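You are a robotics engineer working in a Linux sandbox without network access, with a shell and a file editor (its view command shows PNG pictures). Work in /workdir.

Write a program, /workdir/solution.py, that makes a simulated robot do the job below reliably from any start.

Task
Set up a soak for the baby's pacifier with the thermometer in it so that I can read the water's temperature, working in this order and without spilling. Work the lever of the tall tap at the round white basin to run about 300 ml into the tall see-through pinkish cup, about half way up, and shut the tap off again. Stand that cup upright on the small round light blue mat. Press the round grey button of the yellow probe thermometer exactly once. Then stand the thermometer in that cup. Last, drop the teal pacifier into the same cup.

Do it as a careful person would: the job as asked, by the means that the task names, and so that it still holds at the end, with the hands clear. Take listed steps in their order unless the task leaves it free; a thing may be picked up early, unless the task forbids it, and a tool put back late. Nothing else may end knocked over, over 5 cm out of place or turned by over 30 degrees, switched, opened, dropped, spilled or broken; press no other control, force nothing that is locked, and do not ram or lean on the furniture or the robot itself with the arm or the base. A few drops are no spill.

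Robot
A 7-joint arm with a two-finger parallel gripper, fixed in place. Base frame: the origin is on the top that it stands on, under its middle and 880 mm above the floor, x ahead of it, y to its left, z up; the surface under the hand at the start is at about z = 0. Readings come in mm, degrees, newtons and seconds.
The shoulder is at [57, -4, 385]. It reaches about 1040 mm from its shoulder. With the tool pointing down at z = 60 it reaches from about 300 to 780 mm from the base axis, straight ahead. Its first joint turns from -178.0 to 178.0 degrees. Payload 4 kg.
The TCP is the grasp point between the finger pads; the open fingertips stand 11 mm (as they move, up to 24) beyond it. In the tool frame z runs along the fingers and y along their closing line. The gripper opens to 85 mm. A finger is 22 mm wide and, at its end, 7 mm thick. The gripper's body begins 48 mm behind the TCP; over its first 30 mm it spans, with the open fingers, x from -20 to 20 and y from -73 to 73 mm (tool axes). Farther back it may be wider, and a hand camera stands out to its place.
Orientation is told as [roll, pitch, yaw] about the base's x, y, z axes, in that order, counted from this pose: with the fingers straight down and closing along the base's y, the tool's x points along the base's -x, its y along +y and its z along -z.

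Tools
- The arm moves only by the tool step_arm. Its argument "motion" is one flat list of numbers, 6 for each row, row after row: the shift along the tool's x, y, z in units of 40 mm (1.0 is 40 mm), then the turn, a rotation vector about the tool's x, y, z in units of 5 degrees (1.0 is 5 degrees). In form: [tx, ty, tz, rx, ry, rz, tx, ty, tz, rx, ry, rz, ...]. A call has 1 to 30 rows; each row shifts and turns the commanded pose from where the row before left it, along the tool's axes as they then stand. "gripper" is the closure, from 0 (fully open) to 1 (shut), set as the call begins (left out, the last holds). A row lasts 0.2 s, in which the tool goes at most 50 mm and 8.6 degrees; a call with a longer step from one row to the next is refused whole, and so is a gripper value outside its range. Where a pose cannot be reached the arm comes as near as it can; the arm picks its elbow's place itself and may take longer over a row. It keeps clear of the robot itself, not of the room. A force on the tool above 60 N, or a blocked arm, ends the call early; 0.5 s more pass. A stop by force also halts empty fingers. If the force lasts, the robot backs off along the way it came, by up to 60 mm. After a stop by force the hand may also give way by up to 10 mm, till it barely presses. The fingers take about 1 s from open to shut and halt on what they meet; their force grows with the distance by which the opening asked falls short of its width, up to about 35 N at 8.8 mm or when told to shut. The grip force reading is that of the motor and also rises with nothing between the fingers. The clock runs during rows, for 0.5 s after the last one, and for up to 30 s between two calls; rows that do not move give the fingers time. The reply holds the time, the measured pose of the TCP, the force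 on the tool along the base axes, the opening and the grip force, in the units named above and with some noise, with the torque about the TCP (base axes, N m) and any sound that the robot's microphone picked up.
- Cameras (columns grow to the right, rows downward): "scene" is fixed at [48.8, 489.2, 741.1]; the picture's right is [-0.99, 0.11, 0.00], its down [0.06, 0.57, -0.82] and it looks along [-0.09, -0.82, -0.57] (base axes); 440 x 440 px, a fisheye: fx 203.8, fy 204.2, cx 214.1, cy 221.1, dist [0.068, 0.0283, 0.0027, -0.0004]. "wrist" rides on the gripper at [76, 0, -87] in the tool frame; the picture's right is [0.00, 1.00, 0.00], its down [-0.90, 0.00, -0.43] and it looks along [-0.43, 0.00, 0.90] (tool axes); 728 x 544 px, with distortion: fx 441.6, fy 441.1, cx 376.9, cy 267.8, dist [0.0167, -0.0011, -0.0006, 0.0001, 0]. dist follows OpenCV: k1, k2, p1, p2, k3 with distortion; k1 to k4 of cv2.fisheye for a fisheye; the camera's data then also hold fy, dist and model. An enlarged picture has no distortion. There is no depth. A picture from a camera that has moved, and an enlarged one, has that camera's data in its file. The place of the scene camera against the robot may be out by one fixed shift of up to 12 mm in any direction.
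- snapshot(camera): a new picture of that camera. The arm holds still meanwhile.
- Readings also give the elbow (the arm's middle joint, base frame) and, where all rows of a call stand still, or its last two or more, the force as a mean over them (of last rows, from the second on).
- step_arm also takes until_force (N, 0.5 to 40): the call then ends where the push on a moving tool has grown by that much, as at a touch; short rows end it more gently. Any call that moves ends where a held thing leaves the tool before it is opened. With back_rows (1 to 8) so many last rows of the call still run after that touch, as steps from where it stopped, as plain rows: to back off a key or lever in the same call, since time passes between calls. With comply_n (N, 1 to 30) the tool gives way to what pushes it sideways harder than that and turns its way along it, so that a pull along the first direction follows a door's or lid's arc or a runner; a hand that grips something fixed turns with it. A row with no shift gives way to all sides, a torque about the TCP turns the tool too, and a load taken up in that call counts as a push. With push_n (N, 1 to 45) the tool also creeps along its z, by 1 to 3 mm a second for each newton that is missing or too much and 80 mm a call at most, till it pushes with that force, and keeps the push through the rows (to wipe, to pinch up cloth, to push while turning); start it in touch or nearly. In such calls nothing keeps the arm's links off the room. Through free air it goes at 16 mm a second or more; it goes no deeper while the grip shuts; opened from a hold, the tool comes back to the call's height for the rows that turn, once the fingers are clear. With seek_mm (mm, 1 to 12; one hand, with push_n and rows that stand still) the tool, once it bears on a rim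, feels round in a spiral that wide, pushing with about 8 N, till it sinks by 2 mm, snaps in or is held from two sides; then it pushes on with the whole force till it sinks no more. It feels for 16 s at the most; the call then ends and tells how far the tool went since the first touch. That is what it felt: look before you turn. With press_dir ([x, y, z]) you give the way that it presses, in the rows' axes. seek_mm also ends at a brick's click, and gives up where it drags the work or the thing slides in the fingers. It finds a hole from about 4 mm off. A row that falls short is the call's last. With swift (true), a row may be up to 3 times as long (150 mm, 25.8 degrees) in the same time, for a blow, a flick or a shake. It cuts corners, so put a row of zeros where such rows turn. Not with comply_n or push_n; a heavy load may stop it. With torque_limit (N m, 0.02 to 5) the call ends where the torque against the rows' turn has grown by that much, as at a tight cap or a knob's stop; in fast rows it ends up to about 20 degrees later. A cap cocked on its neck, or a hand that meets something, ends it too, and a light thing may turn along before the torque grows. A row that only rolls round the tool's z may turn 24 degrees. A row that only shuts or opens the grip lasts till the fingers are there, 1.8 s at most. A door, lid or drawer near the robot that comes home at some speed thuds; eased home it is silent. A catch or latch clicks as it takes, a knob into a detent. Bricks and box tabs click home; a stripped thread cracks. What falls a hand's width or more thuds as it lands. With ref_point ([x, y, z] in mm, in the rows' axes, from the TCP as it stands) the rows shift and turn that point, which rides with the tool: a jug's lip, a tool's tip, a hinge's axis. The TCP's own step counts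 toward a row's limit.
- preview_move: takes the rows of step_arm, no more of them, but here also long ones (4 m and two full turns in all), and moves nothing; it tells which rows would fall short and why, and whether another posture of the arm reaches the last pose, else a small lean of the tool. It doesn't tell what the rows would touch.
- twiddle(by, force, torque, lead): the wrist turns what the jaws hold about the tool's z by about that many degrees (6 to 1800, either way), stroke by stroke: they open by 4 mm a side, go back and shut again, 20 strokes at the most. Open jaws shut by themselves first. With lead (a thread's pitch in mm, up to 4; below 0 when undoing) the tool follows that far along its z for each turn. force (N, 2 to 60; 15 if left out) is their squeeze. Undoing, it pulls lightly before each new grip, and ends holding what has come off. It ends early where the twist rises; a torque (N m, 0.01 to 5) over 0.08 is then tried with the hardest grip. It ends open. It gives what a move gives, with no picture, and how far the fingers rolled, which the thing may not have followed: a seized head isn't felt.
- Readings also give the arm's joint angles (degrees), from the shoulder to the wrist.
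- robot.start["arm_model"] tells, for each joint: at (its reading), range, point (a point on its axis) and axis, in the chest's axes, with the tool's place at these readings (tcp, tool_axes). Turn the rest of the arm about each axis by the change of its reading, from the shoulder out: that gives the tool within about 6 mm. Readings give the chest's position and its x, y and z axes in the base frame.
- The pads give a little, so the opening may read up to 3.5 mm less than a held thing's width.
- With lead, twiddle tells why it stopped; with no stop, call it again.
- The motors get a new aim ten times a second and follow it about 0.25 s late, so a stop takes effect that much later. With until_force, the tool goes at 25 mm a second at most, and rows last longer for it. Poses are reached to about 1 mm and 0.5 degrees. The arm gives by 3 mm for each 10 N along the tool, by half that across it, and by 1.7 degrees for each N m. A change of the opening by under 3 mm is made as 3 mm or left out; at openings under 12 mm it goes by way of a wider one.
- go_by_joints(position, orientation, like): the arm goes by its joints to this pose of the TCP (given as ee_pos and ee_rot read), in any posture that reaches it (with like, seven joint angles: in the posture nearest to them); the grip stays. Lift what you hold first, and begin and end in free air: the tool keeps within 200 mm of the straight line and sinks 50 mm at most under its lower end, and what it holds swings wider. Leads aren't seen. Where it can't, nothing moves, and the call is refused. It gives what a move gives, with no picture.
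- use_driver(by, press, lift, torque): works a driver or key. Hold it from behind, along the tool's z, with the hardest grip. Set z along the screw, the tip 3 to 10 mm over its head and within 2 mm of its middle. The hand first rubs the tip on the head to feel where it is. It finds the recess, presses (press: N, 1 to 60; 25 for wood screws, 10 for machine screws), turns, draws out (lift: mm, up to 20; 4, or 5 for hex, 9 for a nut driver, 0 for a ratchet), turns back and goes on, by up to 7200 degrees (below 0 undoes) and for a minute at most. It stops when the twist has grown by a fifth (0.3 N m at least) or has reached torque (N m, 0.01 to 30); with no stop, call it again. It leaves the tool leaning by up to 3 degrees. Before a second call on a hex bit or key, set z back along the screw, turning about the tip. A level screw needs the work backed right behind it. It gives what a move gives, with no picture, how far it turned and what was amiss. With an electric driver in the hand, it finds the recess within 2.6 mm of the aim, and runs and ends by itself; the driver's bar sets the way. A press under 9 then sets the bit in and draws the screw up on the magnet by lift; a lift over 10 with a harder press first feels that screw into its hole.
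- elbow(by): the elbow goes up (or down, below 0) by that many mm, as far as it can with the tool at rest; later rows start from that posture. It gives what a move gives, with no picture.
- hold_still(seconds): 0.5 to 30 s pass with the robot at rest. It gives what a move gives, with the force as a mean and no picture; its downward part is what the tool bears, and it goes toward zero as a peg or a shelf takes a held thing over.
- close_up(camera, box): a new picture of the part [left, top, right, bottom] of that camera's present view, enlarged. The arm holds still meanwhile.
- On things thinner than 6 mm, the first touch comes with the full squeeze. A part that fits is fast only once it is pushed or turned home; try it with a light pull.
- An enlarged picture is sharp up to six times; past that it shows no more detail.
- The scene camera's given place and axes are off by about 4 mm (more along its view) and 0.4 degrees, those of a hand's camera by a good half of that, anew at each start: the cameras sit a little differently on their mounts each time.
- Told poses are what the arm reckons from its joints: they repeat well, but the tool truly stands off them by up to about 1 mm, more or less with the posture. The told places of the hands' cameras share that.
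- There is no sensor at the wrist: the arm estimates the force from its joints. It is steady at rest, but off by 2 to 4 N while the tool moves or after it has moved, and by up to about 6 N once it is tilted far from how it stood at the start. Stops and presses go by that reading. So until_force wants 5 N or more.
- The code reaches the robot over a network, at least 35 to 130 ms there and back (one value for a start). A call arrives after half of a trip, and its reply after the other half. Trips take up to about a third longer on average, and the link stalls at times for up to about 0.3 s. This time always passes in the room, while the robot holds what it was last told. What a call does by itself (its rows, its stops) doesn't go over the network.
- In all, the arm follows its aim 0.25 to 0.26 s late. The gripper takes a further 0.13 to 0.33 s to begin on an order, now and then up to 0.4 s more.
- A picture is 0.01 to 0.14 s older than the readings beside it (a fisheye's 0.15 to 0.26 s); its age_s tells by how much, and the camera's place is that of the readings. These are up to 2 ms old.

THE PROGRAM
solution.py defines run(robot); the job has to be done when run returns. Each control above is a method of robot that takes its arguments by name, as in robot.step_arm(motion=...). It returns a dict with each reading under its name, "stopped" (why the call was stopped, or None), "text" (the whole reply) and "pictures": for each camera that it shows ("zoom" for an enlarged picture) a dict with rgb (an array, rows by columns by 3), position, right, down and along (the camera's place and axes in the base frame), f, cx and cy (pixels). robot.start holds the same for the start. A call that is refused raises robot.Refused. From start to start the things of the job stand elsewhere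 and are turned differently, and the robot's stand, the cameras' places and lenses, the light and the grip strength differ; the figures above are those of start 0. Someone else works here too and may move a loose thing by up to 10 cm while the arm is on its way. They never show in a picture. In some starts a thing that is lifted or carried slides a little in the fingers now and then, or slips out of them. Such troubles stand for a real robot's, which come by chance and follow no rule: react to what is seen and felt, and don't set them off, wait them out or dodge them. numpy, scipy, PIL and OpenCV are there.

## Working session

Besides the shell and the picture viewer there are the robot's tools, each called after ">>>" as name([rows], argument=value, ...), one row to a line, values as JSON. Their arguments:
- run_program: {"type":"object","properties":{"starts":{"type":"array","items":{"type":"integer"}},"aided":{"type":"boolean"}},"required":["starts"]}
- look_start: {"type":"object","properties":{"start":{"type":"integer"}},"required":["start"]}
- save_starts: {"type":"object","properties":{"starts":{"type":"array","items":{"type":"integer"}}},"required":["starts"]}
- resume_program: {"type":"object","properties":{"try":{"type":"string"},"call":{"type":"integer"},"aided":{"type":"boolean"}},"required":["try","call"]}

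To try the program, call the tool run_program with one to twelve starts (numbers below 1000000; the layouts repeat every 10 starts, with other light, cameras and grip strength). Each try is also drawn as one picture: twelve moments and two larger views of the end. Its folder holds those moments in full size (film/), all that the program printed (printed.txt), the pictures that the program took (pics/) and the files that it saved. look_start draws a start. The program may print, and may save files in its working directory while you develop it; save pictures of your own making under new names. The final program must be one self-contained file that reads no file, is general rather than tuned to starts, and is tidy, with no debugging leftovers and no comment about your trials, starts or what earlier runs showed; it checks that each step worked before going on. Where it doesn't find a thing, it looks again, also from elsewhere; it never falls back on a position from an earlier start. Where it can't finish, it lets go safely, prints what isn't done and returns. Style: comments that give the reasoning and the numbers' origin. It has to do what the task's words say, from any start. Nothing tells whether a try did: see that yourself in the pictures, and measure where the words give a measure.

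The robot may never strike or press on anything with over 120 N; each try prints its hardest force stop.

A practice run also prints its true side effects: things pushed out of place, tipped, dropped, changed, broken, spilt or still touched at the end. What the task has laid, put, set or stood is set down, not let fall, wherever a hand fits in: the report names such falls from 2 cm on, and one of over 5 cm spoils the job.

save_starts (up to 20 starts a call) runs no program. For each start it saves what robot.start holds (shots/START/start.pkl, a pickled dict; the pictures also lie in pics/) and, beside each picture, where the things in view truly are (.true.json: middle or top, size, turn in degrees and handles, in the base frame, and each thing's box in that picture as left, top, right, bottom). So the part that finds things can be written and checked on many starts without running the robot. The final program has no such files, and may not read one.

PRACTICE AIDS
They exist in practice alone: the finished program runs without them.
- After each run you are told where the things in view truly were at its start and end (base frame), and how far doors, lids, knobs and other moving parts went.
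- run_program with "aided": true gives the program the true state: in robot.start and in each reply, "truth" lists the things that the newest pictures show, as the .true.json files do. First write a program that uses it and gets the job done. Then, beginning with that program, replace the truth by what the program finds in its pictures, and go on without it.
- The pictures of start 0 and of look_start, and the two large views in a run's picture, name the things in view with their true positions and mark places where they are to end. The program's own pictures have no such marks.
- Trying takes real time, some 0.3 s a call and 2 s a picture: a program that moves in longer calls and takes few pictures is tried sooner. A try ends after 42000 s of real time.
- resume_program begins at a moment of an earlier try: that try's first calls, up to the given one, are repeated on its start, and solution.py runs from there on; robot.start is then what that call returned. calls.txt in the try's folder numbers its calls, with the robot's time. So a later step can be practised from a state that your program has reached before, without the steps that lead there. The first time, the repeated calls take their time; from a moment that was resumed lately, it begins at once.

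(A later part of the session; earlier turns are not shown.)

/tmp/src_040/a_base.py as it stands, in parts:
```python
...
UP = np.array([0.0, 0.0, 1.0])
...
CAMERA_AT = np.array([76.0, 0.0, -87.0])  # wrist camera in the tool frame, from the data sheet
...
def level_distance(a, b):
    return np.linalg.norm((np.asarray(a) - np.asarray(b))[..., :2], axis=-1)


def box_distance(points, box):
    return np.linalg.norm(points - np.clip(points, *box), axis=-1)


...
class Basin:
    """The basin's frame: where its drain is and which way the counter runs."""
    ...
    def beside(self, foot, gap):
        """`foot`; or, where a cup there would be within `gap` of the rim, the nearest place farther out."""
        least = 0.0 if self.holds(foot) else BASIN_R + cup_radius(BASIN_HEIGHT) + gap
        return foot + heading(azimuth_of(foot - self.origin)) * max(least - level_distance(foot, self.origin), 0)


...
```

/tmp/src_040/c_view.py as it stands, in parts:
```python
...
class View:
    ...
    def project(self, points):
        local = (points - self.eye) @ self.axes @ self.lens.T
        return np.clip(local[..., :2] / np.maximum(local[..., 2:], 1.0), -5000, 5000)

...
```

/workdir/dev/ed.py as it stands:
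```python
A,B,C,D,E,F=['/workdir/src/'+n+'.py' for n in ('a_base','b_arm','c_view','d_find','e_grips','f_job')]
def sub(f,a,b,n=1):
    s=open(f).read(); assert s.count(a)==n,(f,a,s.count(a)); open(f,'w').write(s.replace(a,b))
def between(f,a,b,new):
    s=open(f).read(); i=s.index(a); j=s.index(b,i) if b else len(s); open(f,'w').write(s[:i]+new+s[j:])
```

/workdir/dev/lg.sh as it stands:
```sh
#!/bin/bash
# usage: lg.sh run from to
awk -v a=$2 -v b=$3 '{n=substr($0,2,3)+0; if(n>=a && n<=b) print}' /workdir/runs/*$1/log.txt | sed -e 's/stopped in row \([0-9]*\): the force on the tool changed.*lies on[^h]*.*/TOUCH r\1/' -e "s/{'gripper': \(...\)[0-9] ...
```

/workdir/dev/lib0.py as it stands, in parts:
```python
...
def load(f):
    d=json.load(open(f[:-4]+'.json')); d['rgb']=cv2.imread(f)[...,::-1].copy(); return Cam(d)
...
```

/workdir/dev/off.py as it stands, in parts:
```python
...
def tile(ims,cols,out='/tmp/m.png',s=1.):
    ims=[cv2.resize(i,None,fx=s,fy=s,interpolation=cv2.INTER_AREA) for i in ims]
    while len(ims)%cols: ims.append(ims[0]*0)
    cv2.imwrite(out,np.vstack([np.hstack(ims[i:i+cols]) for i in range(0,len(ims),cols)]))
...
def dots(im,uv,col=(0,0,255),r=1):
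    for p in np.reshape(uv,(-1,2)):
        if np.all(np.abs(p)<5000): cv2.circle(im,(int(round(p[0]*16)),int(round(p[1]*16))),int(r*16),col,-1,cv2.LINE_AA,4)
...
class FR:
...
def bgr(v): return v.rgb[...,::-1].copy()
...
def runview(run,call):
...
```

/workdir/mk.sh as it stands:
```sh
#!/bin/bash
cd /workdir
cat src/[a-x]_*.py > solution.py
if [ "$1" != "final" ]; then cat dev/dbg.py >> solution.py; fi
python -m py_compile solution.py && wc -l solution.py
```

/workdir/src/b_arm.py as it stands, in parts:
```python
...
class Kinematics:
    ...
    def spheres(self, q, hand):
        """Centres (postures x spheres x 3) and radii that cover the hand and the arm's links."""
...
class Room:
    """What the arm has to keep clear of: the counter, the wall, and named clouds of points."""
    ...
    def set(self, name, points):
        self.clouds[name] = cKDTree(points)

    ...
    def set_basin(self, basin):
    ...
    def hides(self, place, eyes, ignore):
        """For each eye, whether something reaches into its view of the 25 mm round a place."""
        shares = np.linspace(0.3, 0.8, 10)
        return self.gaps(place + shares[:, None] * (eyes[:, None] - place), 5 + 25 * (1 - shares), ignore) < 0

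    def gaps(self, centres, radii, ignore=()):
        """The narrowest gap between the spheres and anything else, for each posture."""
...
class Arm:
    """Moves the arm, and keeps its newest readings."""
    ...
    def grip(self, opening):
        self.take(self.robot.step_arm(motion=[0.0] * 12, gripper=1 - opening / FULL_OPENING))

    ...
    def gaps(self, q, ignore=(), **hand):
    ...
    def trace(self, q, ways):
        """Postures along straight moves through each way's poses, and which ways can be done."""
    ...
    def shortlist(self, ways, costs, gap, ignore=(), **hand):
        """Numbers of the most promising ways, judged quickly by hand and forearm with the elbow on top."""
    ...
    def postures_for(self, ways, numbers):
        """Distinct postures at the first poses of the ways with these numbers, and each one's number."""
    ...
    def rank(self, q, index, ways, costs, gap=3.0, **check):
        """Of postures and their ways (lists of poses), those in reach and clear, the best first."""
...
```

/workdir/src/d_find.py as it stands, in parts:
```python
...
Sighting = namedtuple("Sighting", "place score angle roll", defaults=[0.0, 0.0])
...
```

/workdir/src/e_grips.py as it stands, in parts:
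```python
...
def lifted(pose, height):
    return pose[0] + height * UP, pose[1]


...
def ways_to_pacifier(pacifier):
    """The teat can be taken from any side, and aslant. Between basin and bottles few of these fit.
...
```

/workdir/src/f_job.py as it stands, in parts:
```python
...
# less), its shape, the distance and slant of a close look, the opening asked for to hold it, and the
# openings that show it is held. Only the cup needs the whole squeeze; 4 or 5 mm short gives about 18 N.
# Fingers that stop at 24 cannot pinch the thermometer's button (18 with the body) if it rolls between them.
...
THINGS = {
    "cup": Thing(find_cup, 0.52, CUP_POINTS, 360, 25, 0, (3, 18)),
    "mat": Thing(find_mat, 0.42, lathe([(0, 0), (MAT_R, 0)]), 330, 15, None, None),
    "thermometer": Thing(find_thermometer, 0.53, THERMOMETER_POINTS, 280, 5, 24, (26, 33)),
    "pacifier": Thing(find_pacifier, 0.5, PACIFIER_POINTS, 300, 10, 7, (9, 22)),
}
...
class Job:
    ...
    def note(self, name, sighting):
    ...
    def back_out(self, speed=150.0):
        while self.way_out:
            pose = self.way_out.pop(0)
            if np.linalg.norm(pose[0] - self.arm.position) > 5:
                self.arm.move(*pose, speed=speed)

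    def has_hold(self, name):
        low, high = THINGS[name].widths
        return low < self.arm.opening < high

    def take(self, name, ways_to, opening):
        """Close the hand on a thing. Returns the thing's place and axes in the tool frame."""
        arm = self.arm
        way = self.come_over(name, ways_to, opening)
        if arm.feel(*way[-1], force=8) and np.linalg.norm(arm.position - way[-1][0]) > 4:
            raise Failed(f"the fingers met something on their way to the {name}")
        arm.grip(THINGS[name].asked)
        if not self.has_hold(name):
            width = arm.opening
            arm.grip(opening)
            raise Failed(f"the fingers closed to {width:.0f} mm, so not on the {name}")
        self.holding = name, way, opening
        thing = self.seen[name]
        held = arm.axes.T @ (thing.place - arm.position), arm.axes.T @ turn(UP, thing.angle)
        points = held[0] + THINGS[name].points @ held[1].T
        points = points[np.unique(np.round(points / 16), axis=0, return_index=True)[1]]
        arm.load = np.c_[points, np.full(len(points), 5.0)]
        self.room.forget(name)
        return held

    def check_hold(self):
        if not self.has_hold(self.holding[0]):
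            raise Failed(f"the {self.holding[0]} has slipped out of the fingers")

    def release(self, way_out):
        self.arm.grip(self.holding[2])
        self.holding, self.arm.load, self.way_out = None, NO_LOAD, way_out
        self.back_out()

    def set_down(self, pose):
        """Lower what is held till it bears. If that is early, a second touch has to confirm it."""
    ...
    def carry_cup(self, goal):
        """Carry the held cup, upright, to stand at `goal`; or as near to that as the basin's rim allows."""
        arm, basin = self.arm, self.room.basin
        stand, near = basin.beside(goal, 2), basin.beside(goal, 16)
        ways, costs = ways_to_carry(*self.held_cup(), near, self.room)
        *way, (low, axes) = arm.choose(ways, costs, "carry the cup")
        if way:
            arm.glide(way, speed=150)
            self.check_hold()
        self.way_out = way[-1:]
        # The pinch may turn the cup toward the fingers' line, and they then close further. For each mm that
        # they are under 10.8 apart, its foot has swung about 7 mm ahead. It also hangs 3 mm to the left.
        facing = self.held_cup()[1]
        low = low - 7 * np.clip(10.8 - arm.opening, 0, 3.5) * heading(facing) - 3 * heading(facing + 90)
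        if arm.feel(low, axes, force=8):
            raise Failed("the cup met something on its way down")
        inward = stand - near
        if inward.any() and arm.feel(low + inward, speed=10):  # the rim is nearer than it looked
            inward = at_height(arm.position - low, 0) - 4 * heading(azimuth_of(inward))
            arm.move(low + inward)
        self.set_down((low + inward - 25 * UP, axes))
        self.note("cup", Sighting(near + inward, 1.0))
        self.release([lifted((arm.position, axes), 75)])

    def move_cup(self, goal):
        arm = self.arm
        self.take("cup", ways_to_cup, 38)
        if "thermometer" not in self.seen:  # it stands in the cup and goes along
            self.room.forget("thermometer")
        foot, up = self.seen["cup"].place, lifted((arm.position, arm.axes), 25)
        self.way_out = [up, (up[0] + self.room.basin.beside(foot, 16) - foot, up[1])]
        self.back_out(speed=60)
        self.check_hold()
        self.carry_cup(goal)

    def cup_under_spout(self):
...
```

```bash
cd /workdir && cp -r src /tmp/src_047 && cat > /tmp/e1.py <<'EOF'
exec(open('/workdir/dev/ed.py').read())
sub(F,'''# openings that show it is held. Only the cup needs the whole squeeze; 4 or 5 mm short gives about 18 N.''',
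      '''# openings that show a good grip. Only the cup needs the whole squeeze; 4 or 5 mm short gives about 18 N.''')
sub(F,'''360, 25, 0, (3, 18)),''','''360, 25, 0, (5, 18)),''')
sub(F,'''    def has_hold(self, name):
        low, high = THINGS[name].widths
        return low < self.arm.opening < high
''','''    def has_hold(self, name):
        """Empty fingers come to within 0.5 of the opening asked; the cup's wall alone keeps them 1.5 apart."""
        return self.arm.opening > THINGS[name].asked + 1.2

    def holds_well(self, name):
        low, high = THINGS[name].widths
        return low < self.arm.opening < high
''')
sub(F,'''        if not self.has_hold(name):
            width = arm.opening''','''        if not self.holds_well(name):
            width = arm.opening''')
sub(F,'''        self.set_down((low + inward - 25 * UP, axes))
        self.note("cup", Sighting(near + inward, 1.0))
        self.release([lifted((arm.position, axes), 75)])
''','''        self.leave_cup(near + inward, (low + inward - 25 * UP, axes))

    def leave_cup(self, foot, pose):
        self.set_down(pose)
        self.note("cup", Sighting(foot, 1.0))
        self.release([lifted((self.arm.position, pose[1]), 75)])
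''')
sub(F,'''    def move_cup(self, goal):
        arm = self.arm
''','''    def move_cup(self, goal):
        """One go at bringing the cup to `goal`. The caller looks where it stands afterward."""
        arm = self.arm
''')
sub(F,'''        self.way_out = [up, (up[0] + self.room.basin.beside(foot, 16) - foot, up[1])]
        self.back_out(speed=60)
        self.check_hold()
        self.carry_cup(goal)
''','''        aside = self.room.basin.beside(foot, 16) - foot
        self.way_out = [up, (up[0] + aside, up[1])]
        self.back_out(speed=60)
        self.check_hold()
        if self.holds_well("cup"):
            self.carry_cup(goal)
        else:  # it has slid till it hangs from the pads' corners, which is no grip to carry it by
            self.leave_cup(foot + aside, (up[0] + aside - 25 * UP, up[1]))
''')
EOF
python /tmp/e1.py && ./mk.sh && grep -h "g0.9\|gripper': 0.9" runs/047_start1*/log.txt | head; grep -n "has_hold\|holds_well" src/*.py
```

```text
1981 solution.py
[ 76  139.7]    step 2 {'gripper': 0.9294117647058824} p [ 754.3 -476.8  208.9] w 11.5 F [-0.4  2.3 -0.8]  
[ 91  169.9]    step 2 {'gripper': 0.9294117647058824} p [ 753.3 -475.6  208.9] w 11.5 F [-0.8  1.8 -0.3]  
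[188  358.8]    step 2 {'gripper': 0.9176470588235294} p [ 545.9 -198.1   39.3] w 12.2 F [-0.7 -0.8 -1.1]  
[ 63  114.7]    step 2 {'gripper': 0.9294117647058824} p [ 857.2 -479.2  207.4] w 11.6 F [-3.7  4.8  3.2]  
[ 78  145.2]    step 2 {'gripper': 0.9294117647058824} p [ 858.4 -480.   207.8] w 11.6 F [-0.7  7.4  3.1]  
[219  411.3]    step 2 {'gripper': 0.9176470588235294} p [ 704.4 -440.5   41.4] w 12.7 F [-2.7  2.9  4.4]  
[ 85  155.4]    step 2 {'gripper': 0.9294117647058824} p [ 857.7 -476.1  208. ] w 11.6 F [-0.6 -2.7  1.8]  
[100  183.5]    step 2 {'gripper': 0.9294117647058824} p [ 856.5 -475.5  207.3] w 11.6 F [-1.6 -1.4  1.8]  
[203  366.0]    step 2 {'gripper': 0.9176470588235294} p [ 756.6 -428.8   41.9] w 13.2 F [-0.4 -0.3  0.2]  
[ 64  112.1]    step 2 {'gripper': 0.9294117647058824} p [ 851.1 -474.6  209.1] w 12.0 F [-4.1  4.1  0.7]  
src/f_job.py:190:    def has_hold(self, name):
src/f_job.py:194:    def holds_well(self, name):
src/f_job.py:205:        if not self.holds_well(name):
src/f_job.py:219:        if not self.has_hold(self.holding[0]):
src/f_job.py:263:                if self.holding and self.has_hold(name):  # no way back, so straight down till it bears
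src/f_job.py:320:        if self.holds_well("cup"):
```

```bash
cd /workdir && ls runs/047_start189 runs/047_start189/film; ls shots | head -30; python - <<'EOF'
import json,glob
for s in (9,4,3,7):
    fs=glob.glob(f'/workdir/shots/{s}/**/*.true.json',recursive=True)
    seen={}
    for f in fs:
        d=json.load(open(f))
        for t in (d if isinstance(d,list) else d.get('things',d)):
            seen[t['name']]=t
    print(s)
    for n,t in seen.items(): print('  ',n,{k:v for k,v in t.items() if k not in('name','box')})
    break
EOF
```

```text
runs/047_start189:
calls.txt
film
film.png
log.txt
pics
printed.txt
solution.py

runs/047_start189/film:
00_0s.png
01_22s.png
02_38s.png
03_59s.png
04_89s.png
05_110s.png
06_144s.png
07_177s.png
08_210s.png
09_248s.png
10_299s.png
11_343s.png
0
1
10
11
12
13
14
15
16
17
18
19
2
3
4
5
6
7
8
9
9
   measuring cup {'centre': [702.0, 64.0, 68.0], 'size': [100.0, 95.0, 135.0], 'yaw': 26.0, 'tilt': 0, 'foot_top_z': [0.0, 135.0]}
   drip mat {'centre': [665.0, -208.0, 2.0], 'size': [92.0, 92.0, 4.0], 'yaw': -107.0, 'tilt': 0, 'foot_top_z': [0.0, 4.0]}
   probe thermometer start button {'centre': [347.0, 57.0, 16.0], 'handles': [[347.0, 57.0, 18.0]], 'moves': 'slides', 'axis': [0.0, 0.0, -1.0], 'now': -0.0, 'shut_open': [0.0, 2.0]}
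   probe thermometer {'centre': [329.0, -14.0, 7.0], 'size': [170.0, 28.0, 14.0], 'yaw': -104.0, 'tilt': 0, 'foot_top_z': [0.0, 14.0]}
   pacifier {'centre': [703.0, -453.0, 17.0], 'size': [42.0, 51.0, 36.0], 'yaw': -27.0, 'tilt': 0, 'foot_top_z': [-1.0, 35.0]}
   ultrasonic cleaner lid {'centre': [400.0, -414.0, 106.0], 'handles': [[400.0, -340.0, 106.0]], 'moves': 'turns', 'axis': [1.0, 0.0, 0.0], 'pivot': [400.0, -483.0, 102.0], 'now': -0.0, 'shut_open': [0.0, 105.0]}
   battery cover {'centre': [615.0, -418.0, 162.0], 'handles': [[615.0, -408.0, 175.0]], 'moves': 'turns', 'axis': [1.0, 0.0, 0.0], 'pivot': [615.0, -436.0, 147.0], 'now': -0.0, 'shut_open': [0.0, 120.0]}
   ultrasonic cleaner start button {'centre': [340.0, -332.0, 53.0], 'handles': [[340.0, -332.0, 55.0]], 'moves': 'slides', 'axis': [0.0, 0.0, -1.0], 'now': -0.0, 'shut_open': [0.0, 3.0]}
   silver brooch {'centre': [440.0, -250.0, 11.0], 'size': [47.0, 36.0, 14.0], 'yaw': 180.0, 'tilt': 0, 'foot_top_z': [4.0, 18.0]}
   jewelry dish {'centre': [480.0, -225.0, 7.0], 'size': [170.0, 120.0, 14.0], 'yaw': 180.0, 'tilt': 0, 'foot_top_z': [0.0, 14.0]}
   gold bangle {'centre': [520.0, -225.0, 9.0], 'size': [73.0, 73.0, 9.0], 'yaw': 180.0, 'tilt': 0, 'foot_top_z': [4.0, 13.0]}
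```

```bash
cd /workdir && cat > dev/q3.py <<'EOF'
exec(open('/workdir/dev/off.py').read())
Q=pickle.load(open('/workdir/dev/q2.pkl','rb'))
def solid_of(edges,R):
    e=edges.copy()
    if R:
        nb=cKDTree(e[:,:2]).query_ball_point(e[:,:2],R)
        e[:,2]=[edges[n,2].max() for n in nb]
    s=np.vstack([e-d*UP for d in range(0,280,8)]); return s[s[:,2]>0]
for run,(o,az,edges,clouds,pac,q) in Q.items():
    pac=Sighting(*pac); print(run,pac)
    for R in (0,10,16):
        room=Room(); room.set_basin(Basin(o[0],o[1],az)); room.floor=0
        for n,c in clouds.items(): room.set(n,c)
        room.edges=edges; room.set('clutter',solid_of(edges,R))
        arm=Arm(FR(int(run[-1])),room); arm.joints=q; arm.opening=32
        check=dict(opening=32,ignore=('pacifier','counter'))
        ways,costs=ways_to_pacifier(pac)
        eyes=np.array([p+axes@CAMERA_AT for (p,axes),*_ in ways])
        costs=costs+10*room.hides(pac.place,eyes,check['ignore'])
        opts=list(itertools.product(range(-180,180,10),range(-20,46,5),(0,5,-5,10,-10,20,-20)))
        for gap in (3,-5):
            nums=arm.shortlist(ways,costs,gap,**check)
            ranked=arm.rank(*arm.postures_for(ways,nums),ways,costs,gap,**check) if nums else []
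            if ranked: break
        if not ranked: print('  R',R,'none'); continue
        i,post=ranked[0]
        ps,_=arm.trace(post[None],[ways[i]])
        hand=arm.hand(32); c,r=arm.model.spheres(ps[0],hand)
        box=((615-37.5,-369-69,0),(615+37.5,-369+69,112))
        print('  R',R,'gap',gap,opts[i],'cost %.1f'%costs[i],'planned gap %.1f'%arm.gaps(ps[0],**check).min(),'n',len(ranked),'to box %.1f'%(box_distance(c,box)-r).min() if run[-1] in '49' else '')
EOF
python dev/q3.py
```

```text
039_start163 Sighting(place=array([766.2,  70.8,  26. ]), score=0.97, angle=85.8, roll=0.0)
  R 0 gap 3 (-50, -5, 0) cost 3.3 planned gap 4.5 n 13 
  R 10 gap 3 (-50, -5, 0) cost 3.3 planned gap 4.7 n 13 
  R 16 gap 3 (-50, -5, 0) cost 3.3 planned gap 4.4 n 13 
039_start164 Sighting(place=array([ 760.5, -429. ,   26. ]), score=0.93, angle=125.4, roll=0.0)
  R 0 gap 3 (60, 20, -10) cost 9.5 planned gap 22.5 n 176 to box 13.1
  R 10 gap 3 (50, 15, -10) cost 7.8 planned gap 18.1 n 154 to box 18.7
  R 16 gap 3 (50, 15, -10) cost 7.8 planned gap 15.6 n 105 to box 18.7
039_start167 Sighting(place=array([767.9, 249.2,  26. ]), score=0.94, angle=20.2, roll=0.0)
  R 0 gap 3 (50, 5, -10) cost 15.3 planned gap 6.7 n 26 
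  R 10 gap 3 (60, 0, -10) cost 14.5 planned gap 3.4 n 4 
  R 16 gap -5 (50, 0, -10) cost 14.1 planned gap 1.1 n 27 
039_start169 Sighting(place=array([ 705.2, -443.6,   26. ]), score=0.96, angle=-28.8, roll=0.0)
  R 0 gap 3 (-20, 15, -10) cost 6.6 planned gap 7.6 n 3 to box -4.9
  R 10 gap -5 (-20, 15, -10) cost 6.6 planned gap 0.7 n 21 to box -4.9
  R 16 gap -5 (-20, 15, -10) cost 6.6 planned gap -2.3 n 10 to box -4.9
047_start178 Sighting(place=array([ 550.9, -201.2,   26. ]), score=0.92, angle=-41.2, roll=0.0)
  R 0 gap 3 (0, 20, 0) cost 5.0 planned gap 26.8 n 353 
  R 10 gap 3 (0, 20, 0) cost 5.0 planned gap 26.8 n 353 
  R 16 gap 3 (0, 20, 0) cost 5.0 planned gap 26.8 n 353 
047_start179 Sighting(place=array([ 706.4, -447.2,   26. ]), score=0.96, angle=-28.0, roll=0.0)
  R 0 gap 3 (-20, 15, -10) cost 6.6 planned gap 5.8 n 4 to box -2.1
  R 10 gap -5 (-20, 15, -10) cost 6.6 planned gap 0.7 n 40 to box -2.1
  R 16 gap -5 (-20, 15, -10) cost 6.6 planned gap -2.6 n 11 to box -2.1
047_start184 Sighting(place=array([ 762.7, -428.2,   26. ]), score=0.96, angle=127.8, roll=0.0)
  R 0 gap 3 (60, 20, -10) cost 9.5 planned gap 16.4 n 112 to box 14.6
  R 10 gap 3 (60, 20, -10) cost 9.5 planned gap 15.5 n 63 to box 14.6
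  R 16 gap 3 (60, 20, -10) cost 9.5 planned gap 12.6 n 43 to box 14.6
047_start189 Sighting(place=array([ 705.2, -443.6,   26. ]), score=0.96, angle=-27.8, roll=0.0)
  R 0 gap 3 (0, 10, -5) cost 3.0 planned gap 4.8 n 16 to box -1.9
  R 10 gap -5 (-40, 20, -5) cost 7.2 planned gap 1.7 n 66 to box -14.9
  R 16 gap -5 (-30, 15, -5) cost 5.5 planned gap -0.1 n 30 to box -11.9
```

```bash
cd /workdir && n=$(grep "> take (pacifier" runs/047_start189/log.txt | head -1 | cut -c2-4); dev/lg.sh 047_start189 $n $((n+24)) | grep -v "snap$"
```

```text
[156 283.9] < coloured_in_cup arr(836, 3)[ 687.8 -221.2 132. ] 
[156 283.9] < thermometer_in_cup arr(836, 3)[ 687.8 -221.2 132. ] 
[156 283.9] > take (pacifier, function, 32)
[156 283.9] > come_over (pacifier, function, 32)
[156 283.9] > locate (pacifier)
[157 286.2] go_b p [ 627.8 -395.7 256.8] w 85.2 F [ 0.9 1.8 -0.7] q [-37 42 -2 80 -2 30 5] 
[157 286.2] < reach look at [ 704. -443. 15.] way 1 of 90 cost 10.0 gap [40.] cpu 0.1
[158 286.2] < find_pacifier S([ 705.2 -443.6 26. ], 0.96, -27.8) 
[158 286.2] < locate S([ 705.2 -443.6 26. ], 0.96, -27.8) 
[158 286.2] > scan ([ 705.2 -443.6 26. ], 380)
[159 289.0] go_b p [ 647.9 -370.6 288. ] w 85.2 F [ 0.7 0.5 -0.7] q [-22 42 10 74 6 40 -28] 
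[159 289.0] < reach look at [ 705. -444. 26.] way 18 of 90 cost 5.0 gap [60.] cpu 0.2
[161 290.1] step 2 p [ 692.9 -369.6 287.7] w 85.2 F [-0.4 0.4 -1.3] 
[163 291.5] step 3 p [ 648. -324.2 288.3] w 85.2 F [ 1.3 1.4 -1.5] 
[165 292.8] step 3 p [ 602.6 -370.1 287.1] w 85.2 F [ 1.1 1.7 -1.1] 
[167 294.2] step 3 p [ 648.6 -415.7 288. ] w 85.2 F [ 0.7 1.4 -1.1] 
[169 299.4] step 2 g0.6 p [ 648.4 -415.3 287.8] w 32.5 F [ 0.3 1.4 -1.2] 
[170 303.5] go_b p [ 720.4 -410.9 130.5] w 32.5 F [ 1.9 0. -1.6] q [-26 78 7 19 6 73 -36] 
[171 306.4] step 12 {'until_force': 10} p [ 702.8 -428.7 80.4] w 32.5 F [ 1.2 1. -1.5] 
[171 306.4] < reach the pacifier way 1521 of 3528 cost 5.5 gap [8.] cpu 1.1
[172 306.4] < find_pacifier S([ 705.5 -443.9 26. ], 0.97, -26.8) 
[173 307.6] step 1 p [ 703. -428.5 80.7] w 32.5 F [ 1.1 0.8 -1.6] 
[173 307.6] < come_over (([ 702.9 -428.8 80.4], arr(3, 3)), ([ 704.9 -440. 40. ], arr(3, 3))) cpu 5.8
[174 310.8] step 9 {'until_force': 8} p [ 705.8 -439.8 41.1] w 32.5 F [ 0.9 0.6 -1.8] 
[175 313.6] step 2 g0.9 p [ 705.3 -439.8 41.5] w 12.8 F [ 1.6 0.6 -0.3] 
[175 313.6] < take ([-0.3 0.4 16. ], arr(3, 3)) cpu 5.8
[176 314.4] step 1 p [ 704.1 -439.7 47.2] w 12.8 F [ 1.1 0. -2.1] 
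[177 315.5] step 2 p [ 703.9 -428.2 81.9] w 12.8 F [0.6 0.3 0. ] 
[178 316.7] step 3 p [ 720.7 -411.3 129.9] w 12.8 F [ 1.8 1.1 -1.3] 
[178 316.7] > cup_still_on_mat ()
[178 316.7] > locate (cup)
[179 319.8] go_b p [ 685.8 -451.7 435.1] w 12.8 F [ 0. 0.3 -1.2] q [-30 39 2 58 16 45 -4] 
[180 324.0] go_b p [ 509.7 -163.4 277.2] w 12.8 F [ 1.2 1.8 -0.1] q [-26 18 -4 135 7 -16 -3] 
[180 324.0] < reach look at [ 652. -209. 66.] way 0 of 90 cost 0.0 gap [60.] cpu 0.4
```

```bash
cd /workdir && cat > dev/q4.py <<'EOF'
exec(open('/workdir/dev/off.py').read())
Q=pickle.load(open('/workdir/dev/q2.pkl','rb'))
run='047_start189'; o,az,edges,clouds,pac,q=Q[run]
ims=[]
for c in (160,162,166,172):
    v=runview(run,c); im=bgr(v)
    if c==160:
        e=edges[level_distance(edges,pac[0])<220]
        for p in e:
            col=cv2.applyColorMap(np.uint8([[min(p[2]*1.4,250)]]),cv2.COLORMAP_JET)[0,0]
            dots(im,v.project(p),[int(x) for x in col],1.5)
    ims.append(im)
tile(ims,2,s=0.9)
EOF
python dev/q4.py
```

```text
(no output)
```

View /tmp/m.png

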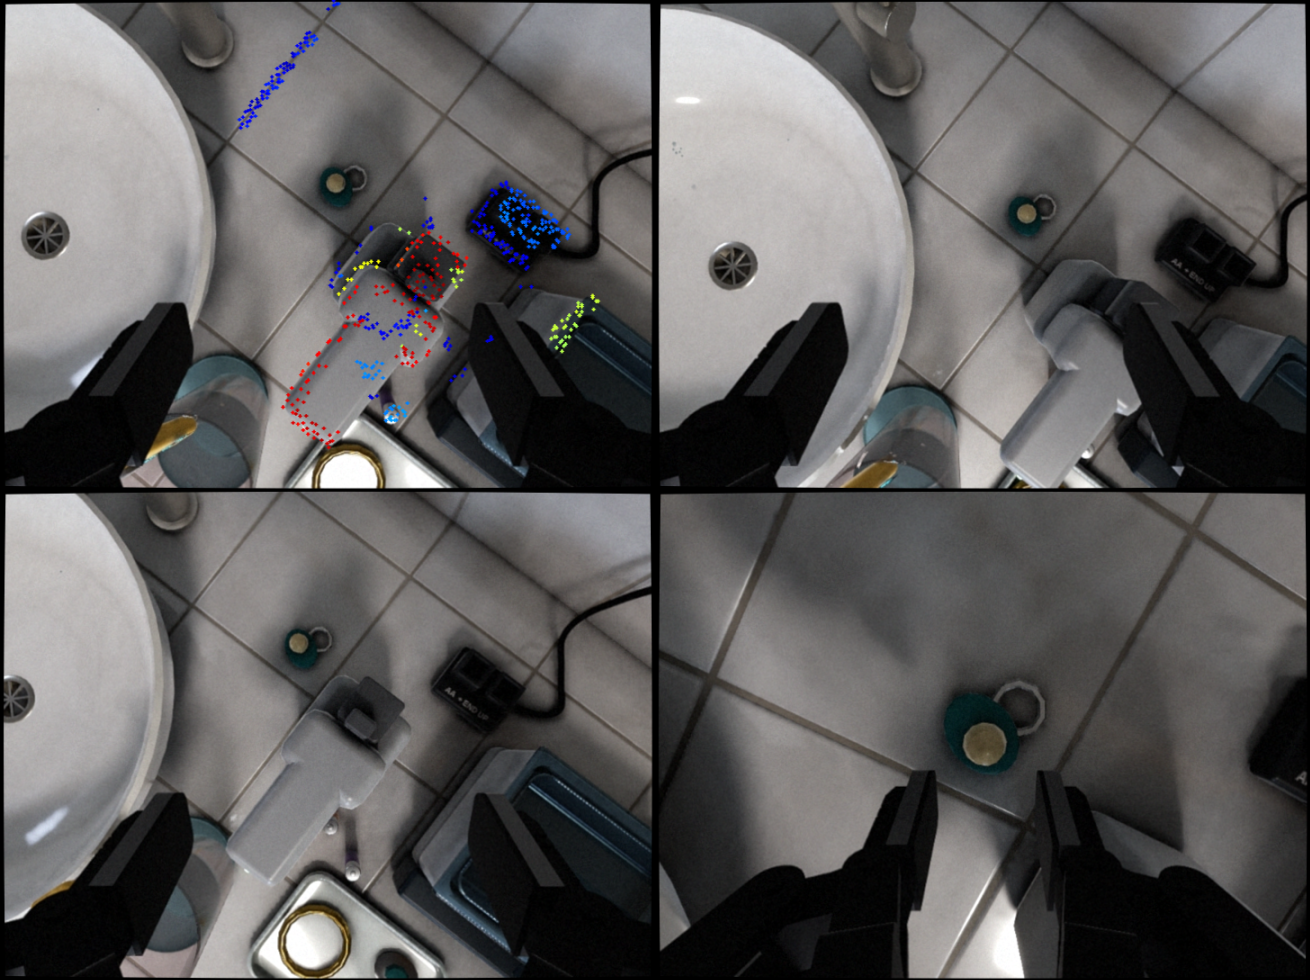

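```bash
cd /workdir && cat > dev/q5.py <<'EOF'
exec(open('/workdir/dev/off.py').read())
Q=pickle.load(open('/workdir/dev/q2.pkl','rb'))
run='047_start189'; o,az,edges,clouds,pac,q=Q[run]; pac=Sighting(*pac)
room=Room(); room.set_basin(Basin(o[0],o[1],az)); room.floor=0
for n,c in clouds.items(): room.set(n,c)
room.edges=edges
arm=Arm(FR(9),room); arm.joints=q; arm.opening=32
check=dict(opening=32,ignore=('pacifier','counter'))
ways,costs=ways_to_pacifier(pac)
opts=list(itertools.product(range(-180,180,10),range(-20,46,5),(0,5,-5,10,-10,20,-20)))
nums=[i for i,o_ in enumerate(opts) if -20<=o_[1]<=25]
qq,idx=arm.postures_for(ways,nums)
ps,done=arm.trace(qq,[ways[i] for i in idx]); ps,idx=ps[done],idx[done]
g=arm.gaps(ps.reshape(-1,7),**check).reshape(len(idx),-1).min(axis=1)
hand=arm.hand(32); c,r=arm.model.spheres(ps.reshape(-1,7),hand)
box=((615-37.5,-369-69,0),(615+37.5,-369+69,112))
tb=(box_distance(c,box)-r).min(axis=1).reshape(len(idx),-1).min(axis=1)
el=ps[...,3].min(axis=1)
o_=np.argsort(-np.minimum(g,tb)); seen=set()
for k in o_:
    if idx[k] in seen: continue
    seen.add(idx[k]); print(opts[idx[k]],'gap %.1f box %.1f elbow %.0f'%(g[k],tb[k],el[k]), ps[k,-1].round())
    if len(seen)>22: break
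E=edges[(level_distance(edges,pac.place)<110)]
print(E[np.argsort(level_distance(E,pac.place))][:30].round())
EOF
python dev/q5.py
```

```text
(30, 0, -20) gap 0.5 box 1.6 elbow 11 [-27.  89.   4.  11.  15.  71.  21.]
(-30, 5, 10) gap 6.3 box -0.6 elbow 8 [-35.  90.  35.   8. 137. -75. 158.]
(0, 10, -10) gap 4.2 box -0.6 elbow 17 [-30.  86.   4.  17.   7.  67.  -4.]
(20, 5, -20) gap 5.4 box -0.7 elbow 22 [-27.  85.   4.  22.  15.  64.  10.]
(30, 5, -10) gap 5.0 box -0.8 elbow 11 [ -35.   90.  -34.   11. -138.  -72. -155.]
(40, 5, -10) gap 1.7 box -0.8 elbow 18 [-33.  85.  -1.  18.   6.  66.  39.]
(-10, 10, -5) gap 5.5 box -0.9 elbow 9 [-32.  89.   2.   9.   4.  73. -11.]
(10, 10, -20) gap 0.5 box -1.4 elbow 29 [-26.  82.   6.  29.  16.  58.  -2.]
(-20, 10, 0) gap 4.6 box -1.9 elbow 12 [-33.  88.   2.  12.   1.  70. -19.]
(0, 10, -5) gap 4.8 box -1.9 elbow 17 [-32.  86.   2.  17.   4.  67.  -0.]
(0, 10, -20) gap -2.1 box 3.5 elbow 11 [-26.  90.   6.  11.  16.  72.  -9.]
(40, 0, -20) gap -2.7 box -2.2 elbow 27 [ -33.   85.  -28.   27. -130.  -64. -159.]
(10, 10, -10) gap -0.3 box -3.2 elbow 25 [-31.  83.   2.  25.   7.  61.   7.]
(10, 10, -5) gap -0.7 box -3.5 elbow 21 [-33.  84.   0.  21.   3.  64.  11.]
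(50, 0, -20) gap -3.6 box -2.5 elbow 35 [ -36.   82.  -27.   35. -132.  -56. -152.]
(0, 10, 0) gap -1.0 box -3.6 elbow 16 [-35.  86.  -0.  16.  -0.  68.   3.]
(-10, 10, 0) gap 3.9 box -3.6 elbow 15 [-34.  87.   1.  15.   0.  68.  -8.]
(-20, 10, 5) gap 1.8 box -3.8 elbow 22 [-35.  84.   1.  22.  -3.  63. -16.]
(-10, 10, 5) gap -1.3 box -3.8 elbow 19 [-36.  85.  -0.  19.  -4.  65.  -5.]
(40, 20, 5) gap -4.1 box -3.7 elbow 18 [ -37.   88.   40.   18.  119.  -72. -119.]
(50, 5, -10) gap -4.3 box -0.8 elbow 21 [-34.  84.  -3.  21.   6.  64.  50.]
(20, 10, 0) gap -4.5 box -3.6 elbow 10 [-36.  89.  -2.  10.  -2.  72.  25.]
(20, 10, -10) gap -2.1 box -4.9 elbow 29 [-32.  81.   0.  29.   7.  57.  18.]
[[ 653. -431.   19.]
 [ 652. -430.   19.]
 [ 650. -412.   14.]
 [ 637. -435.  101.]
 [ 649. -404.   14.]
 [ 629. -438.   98.]
 [ 656. -385.   14.]
 [ 631. -425.  163.]
 [ 643. -398.  112.]
 [ 640. -403.  112.]
 [ 629. -428.  163.]
 [ 641. -400.  112.]
 [ 628. -433.  158.]
 [ 627. -435.  163.]
 [ 644. -395.  112.]
 [ 629. -422.  147.]
 [ 636. -406.  115.]
 [ 642. -395.  112.]
 [ 646. -391.  112.]
 [ 627. -428.  163.]
 [ 627. -424.  163.]
 [ 653. -381.   14.]
 [ 634. -402.  112.]
 [ 628. -414.  147.]
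 [ 626. -418.  166.]
 [ 628. -410.  147.]
 [ 653. -377.   22.]
 [ 621. -432.  163.]
 [ 620. -438.  163.]
 [ 645. -382.  112.]]
```

```bash
cd /workdir && ./mk.sh final && awk 'length>116{print FILENAME": "FNR}' solution.py; grep -n -i "debug\|truth\|open(\|pickle\|trial\|layout\|start [0-9]" solution.py; python - <<'EOF'
import ast,re
src=open('/workdir/solution.py').read(); t=ast.parse(src)
names=[n.name for n in ast.walk(t) if isinstance(n,(ast.FunctionDef,ast.ClassDef))]
for n in t.body:
    if isinstance(n,ast.Assign):
        names+=[x.id for tg in n.targets for x in ast.walk(tg) if isinstance(x,ast.Name)]
    if isinstance(n,(ast.Import,ast.ImportFrom)): names+=[a.asname or a.name for a in n.names]
print('unused:',[n for n in set(names) if len(re.findall(r'\b'+re.escape(n)+r'\b',src))<2])
EOF
rm -rf /tmp/src_048; cp -r src /tmp/src_048; cp solution.py /tmp/final_048.py
```

```text
1899 solution.py
761:        trials = best + grid * spans
762:        scores = score(trials, max(spans[0] / 2, 1.5))
763:        best = trials[np.argmax(scores)]
unused: []
```

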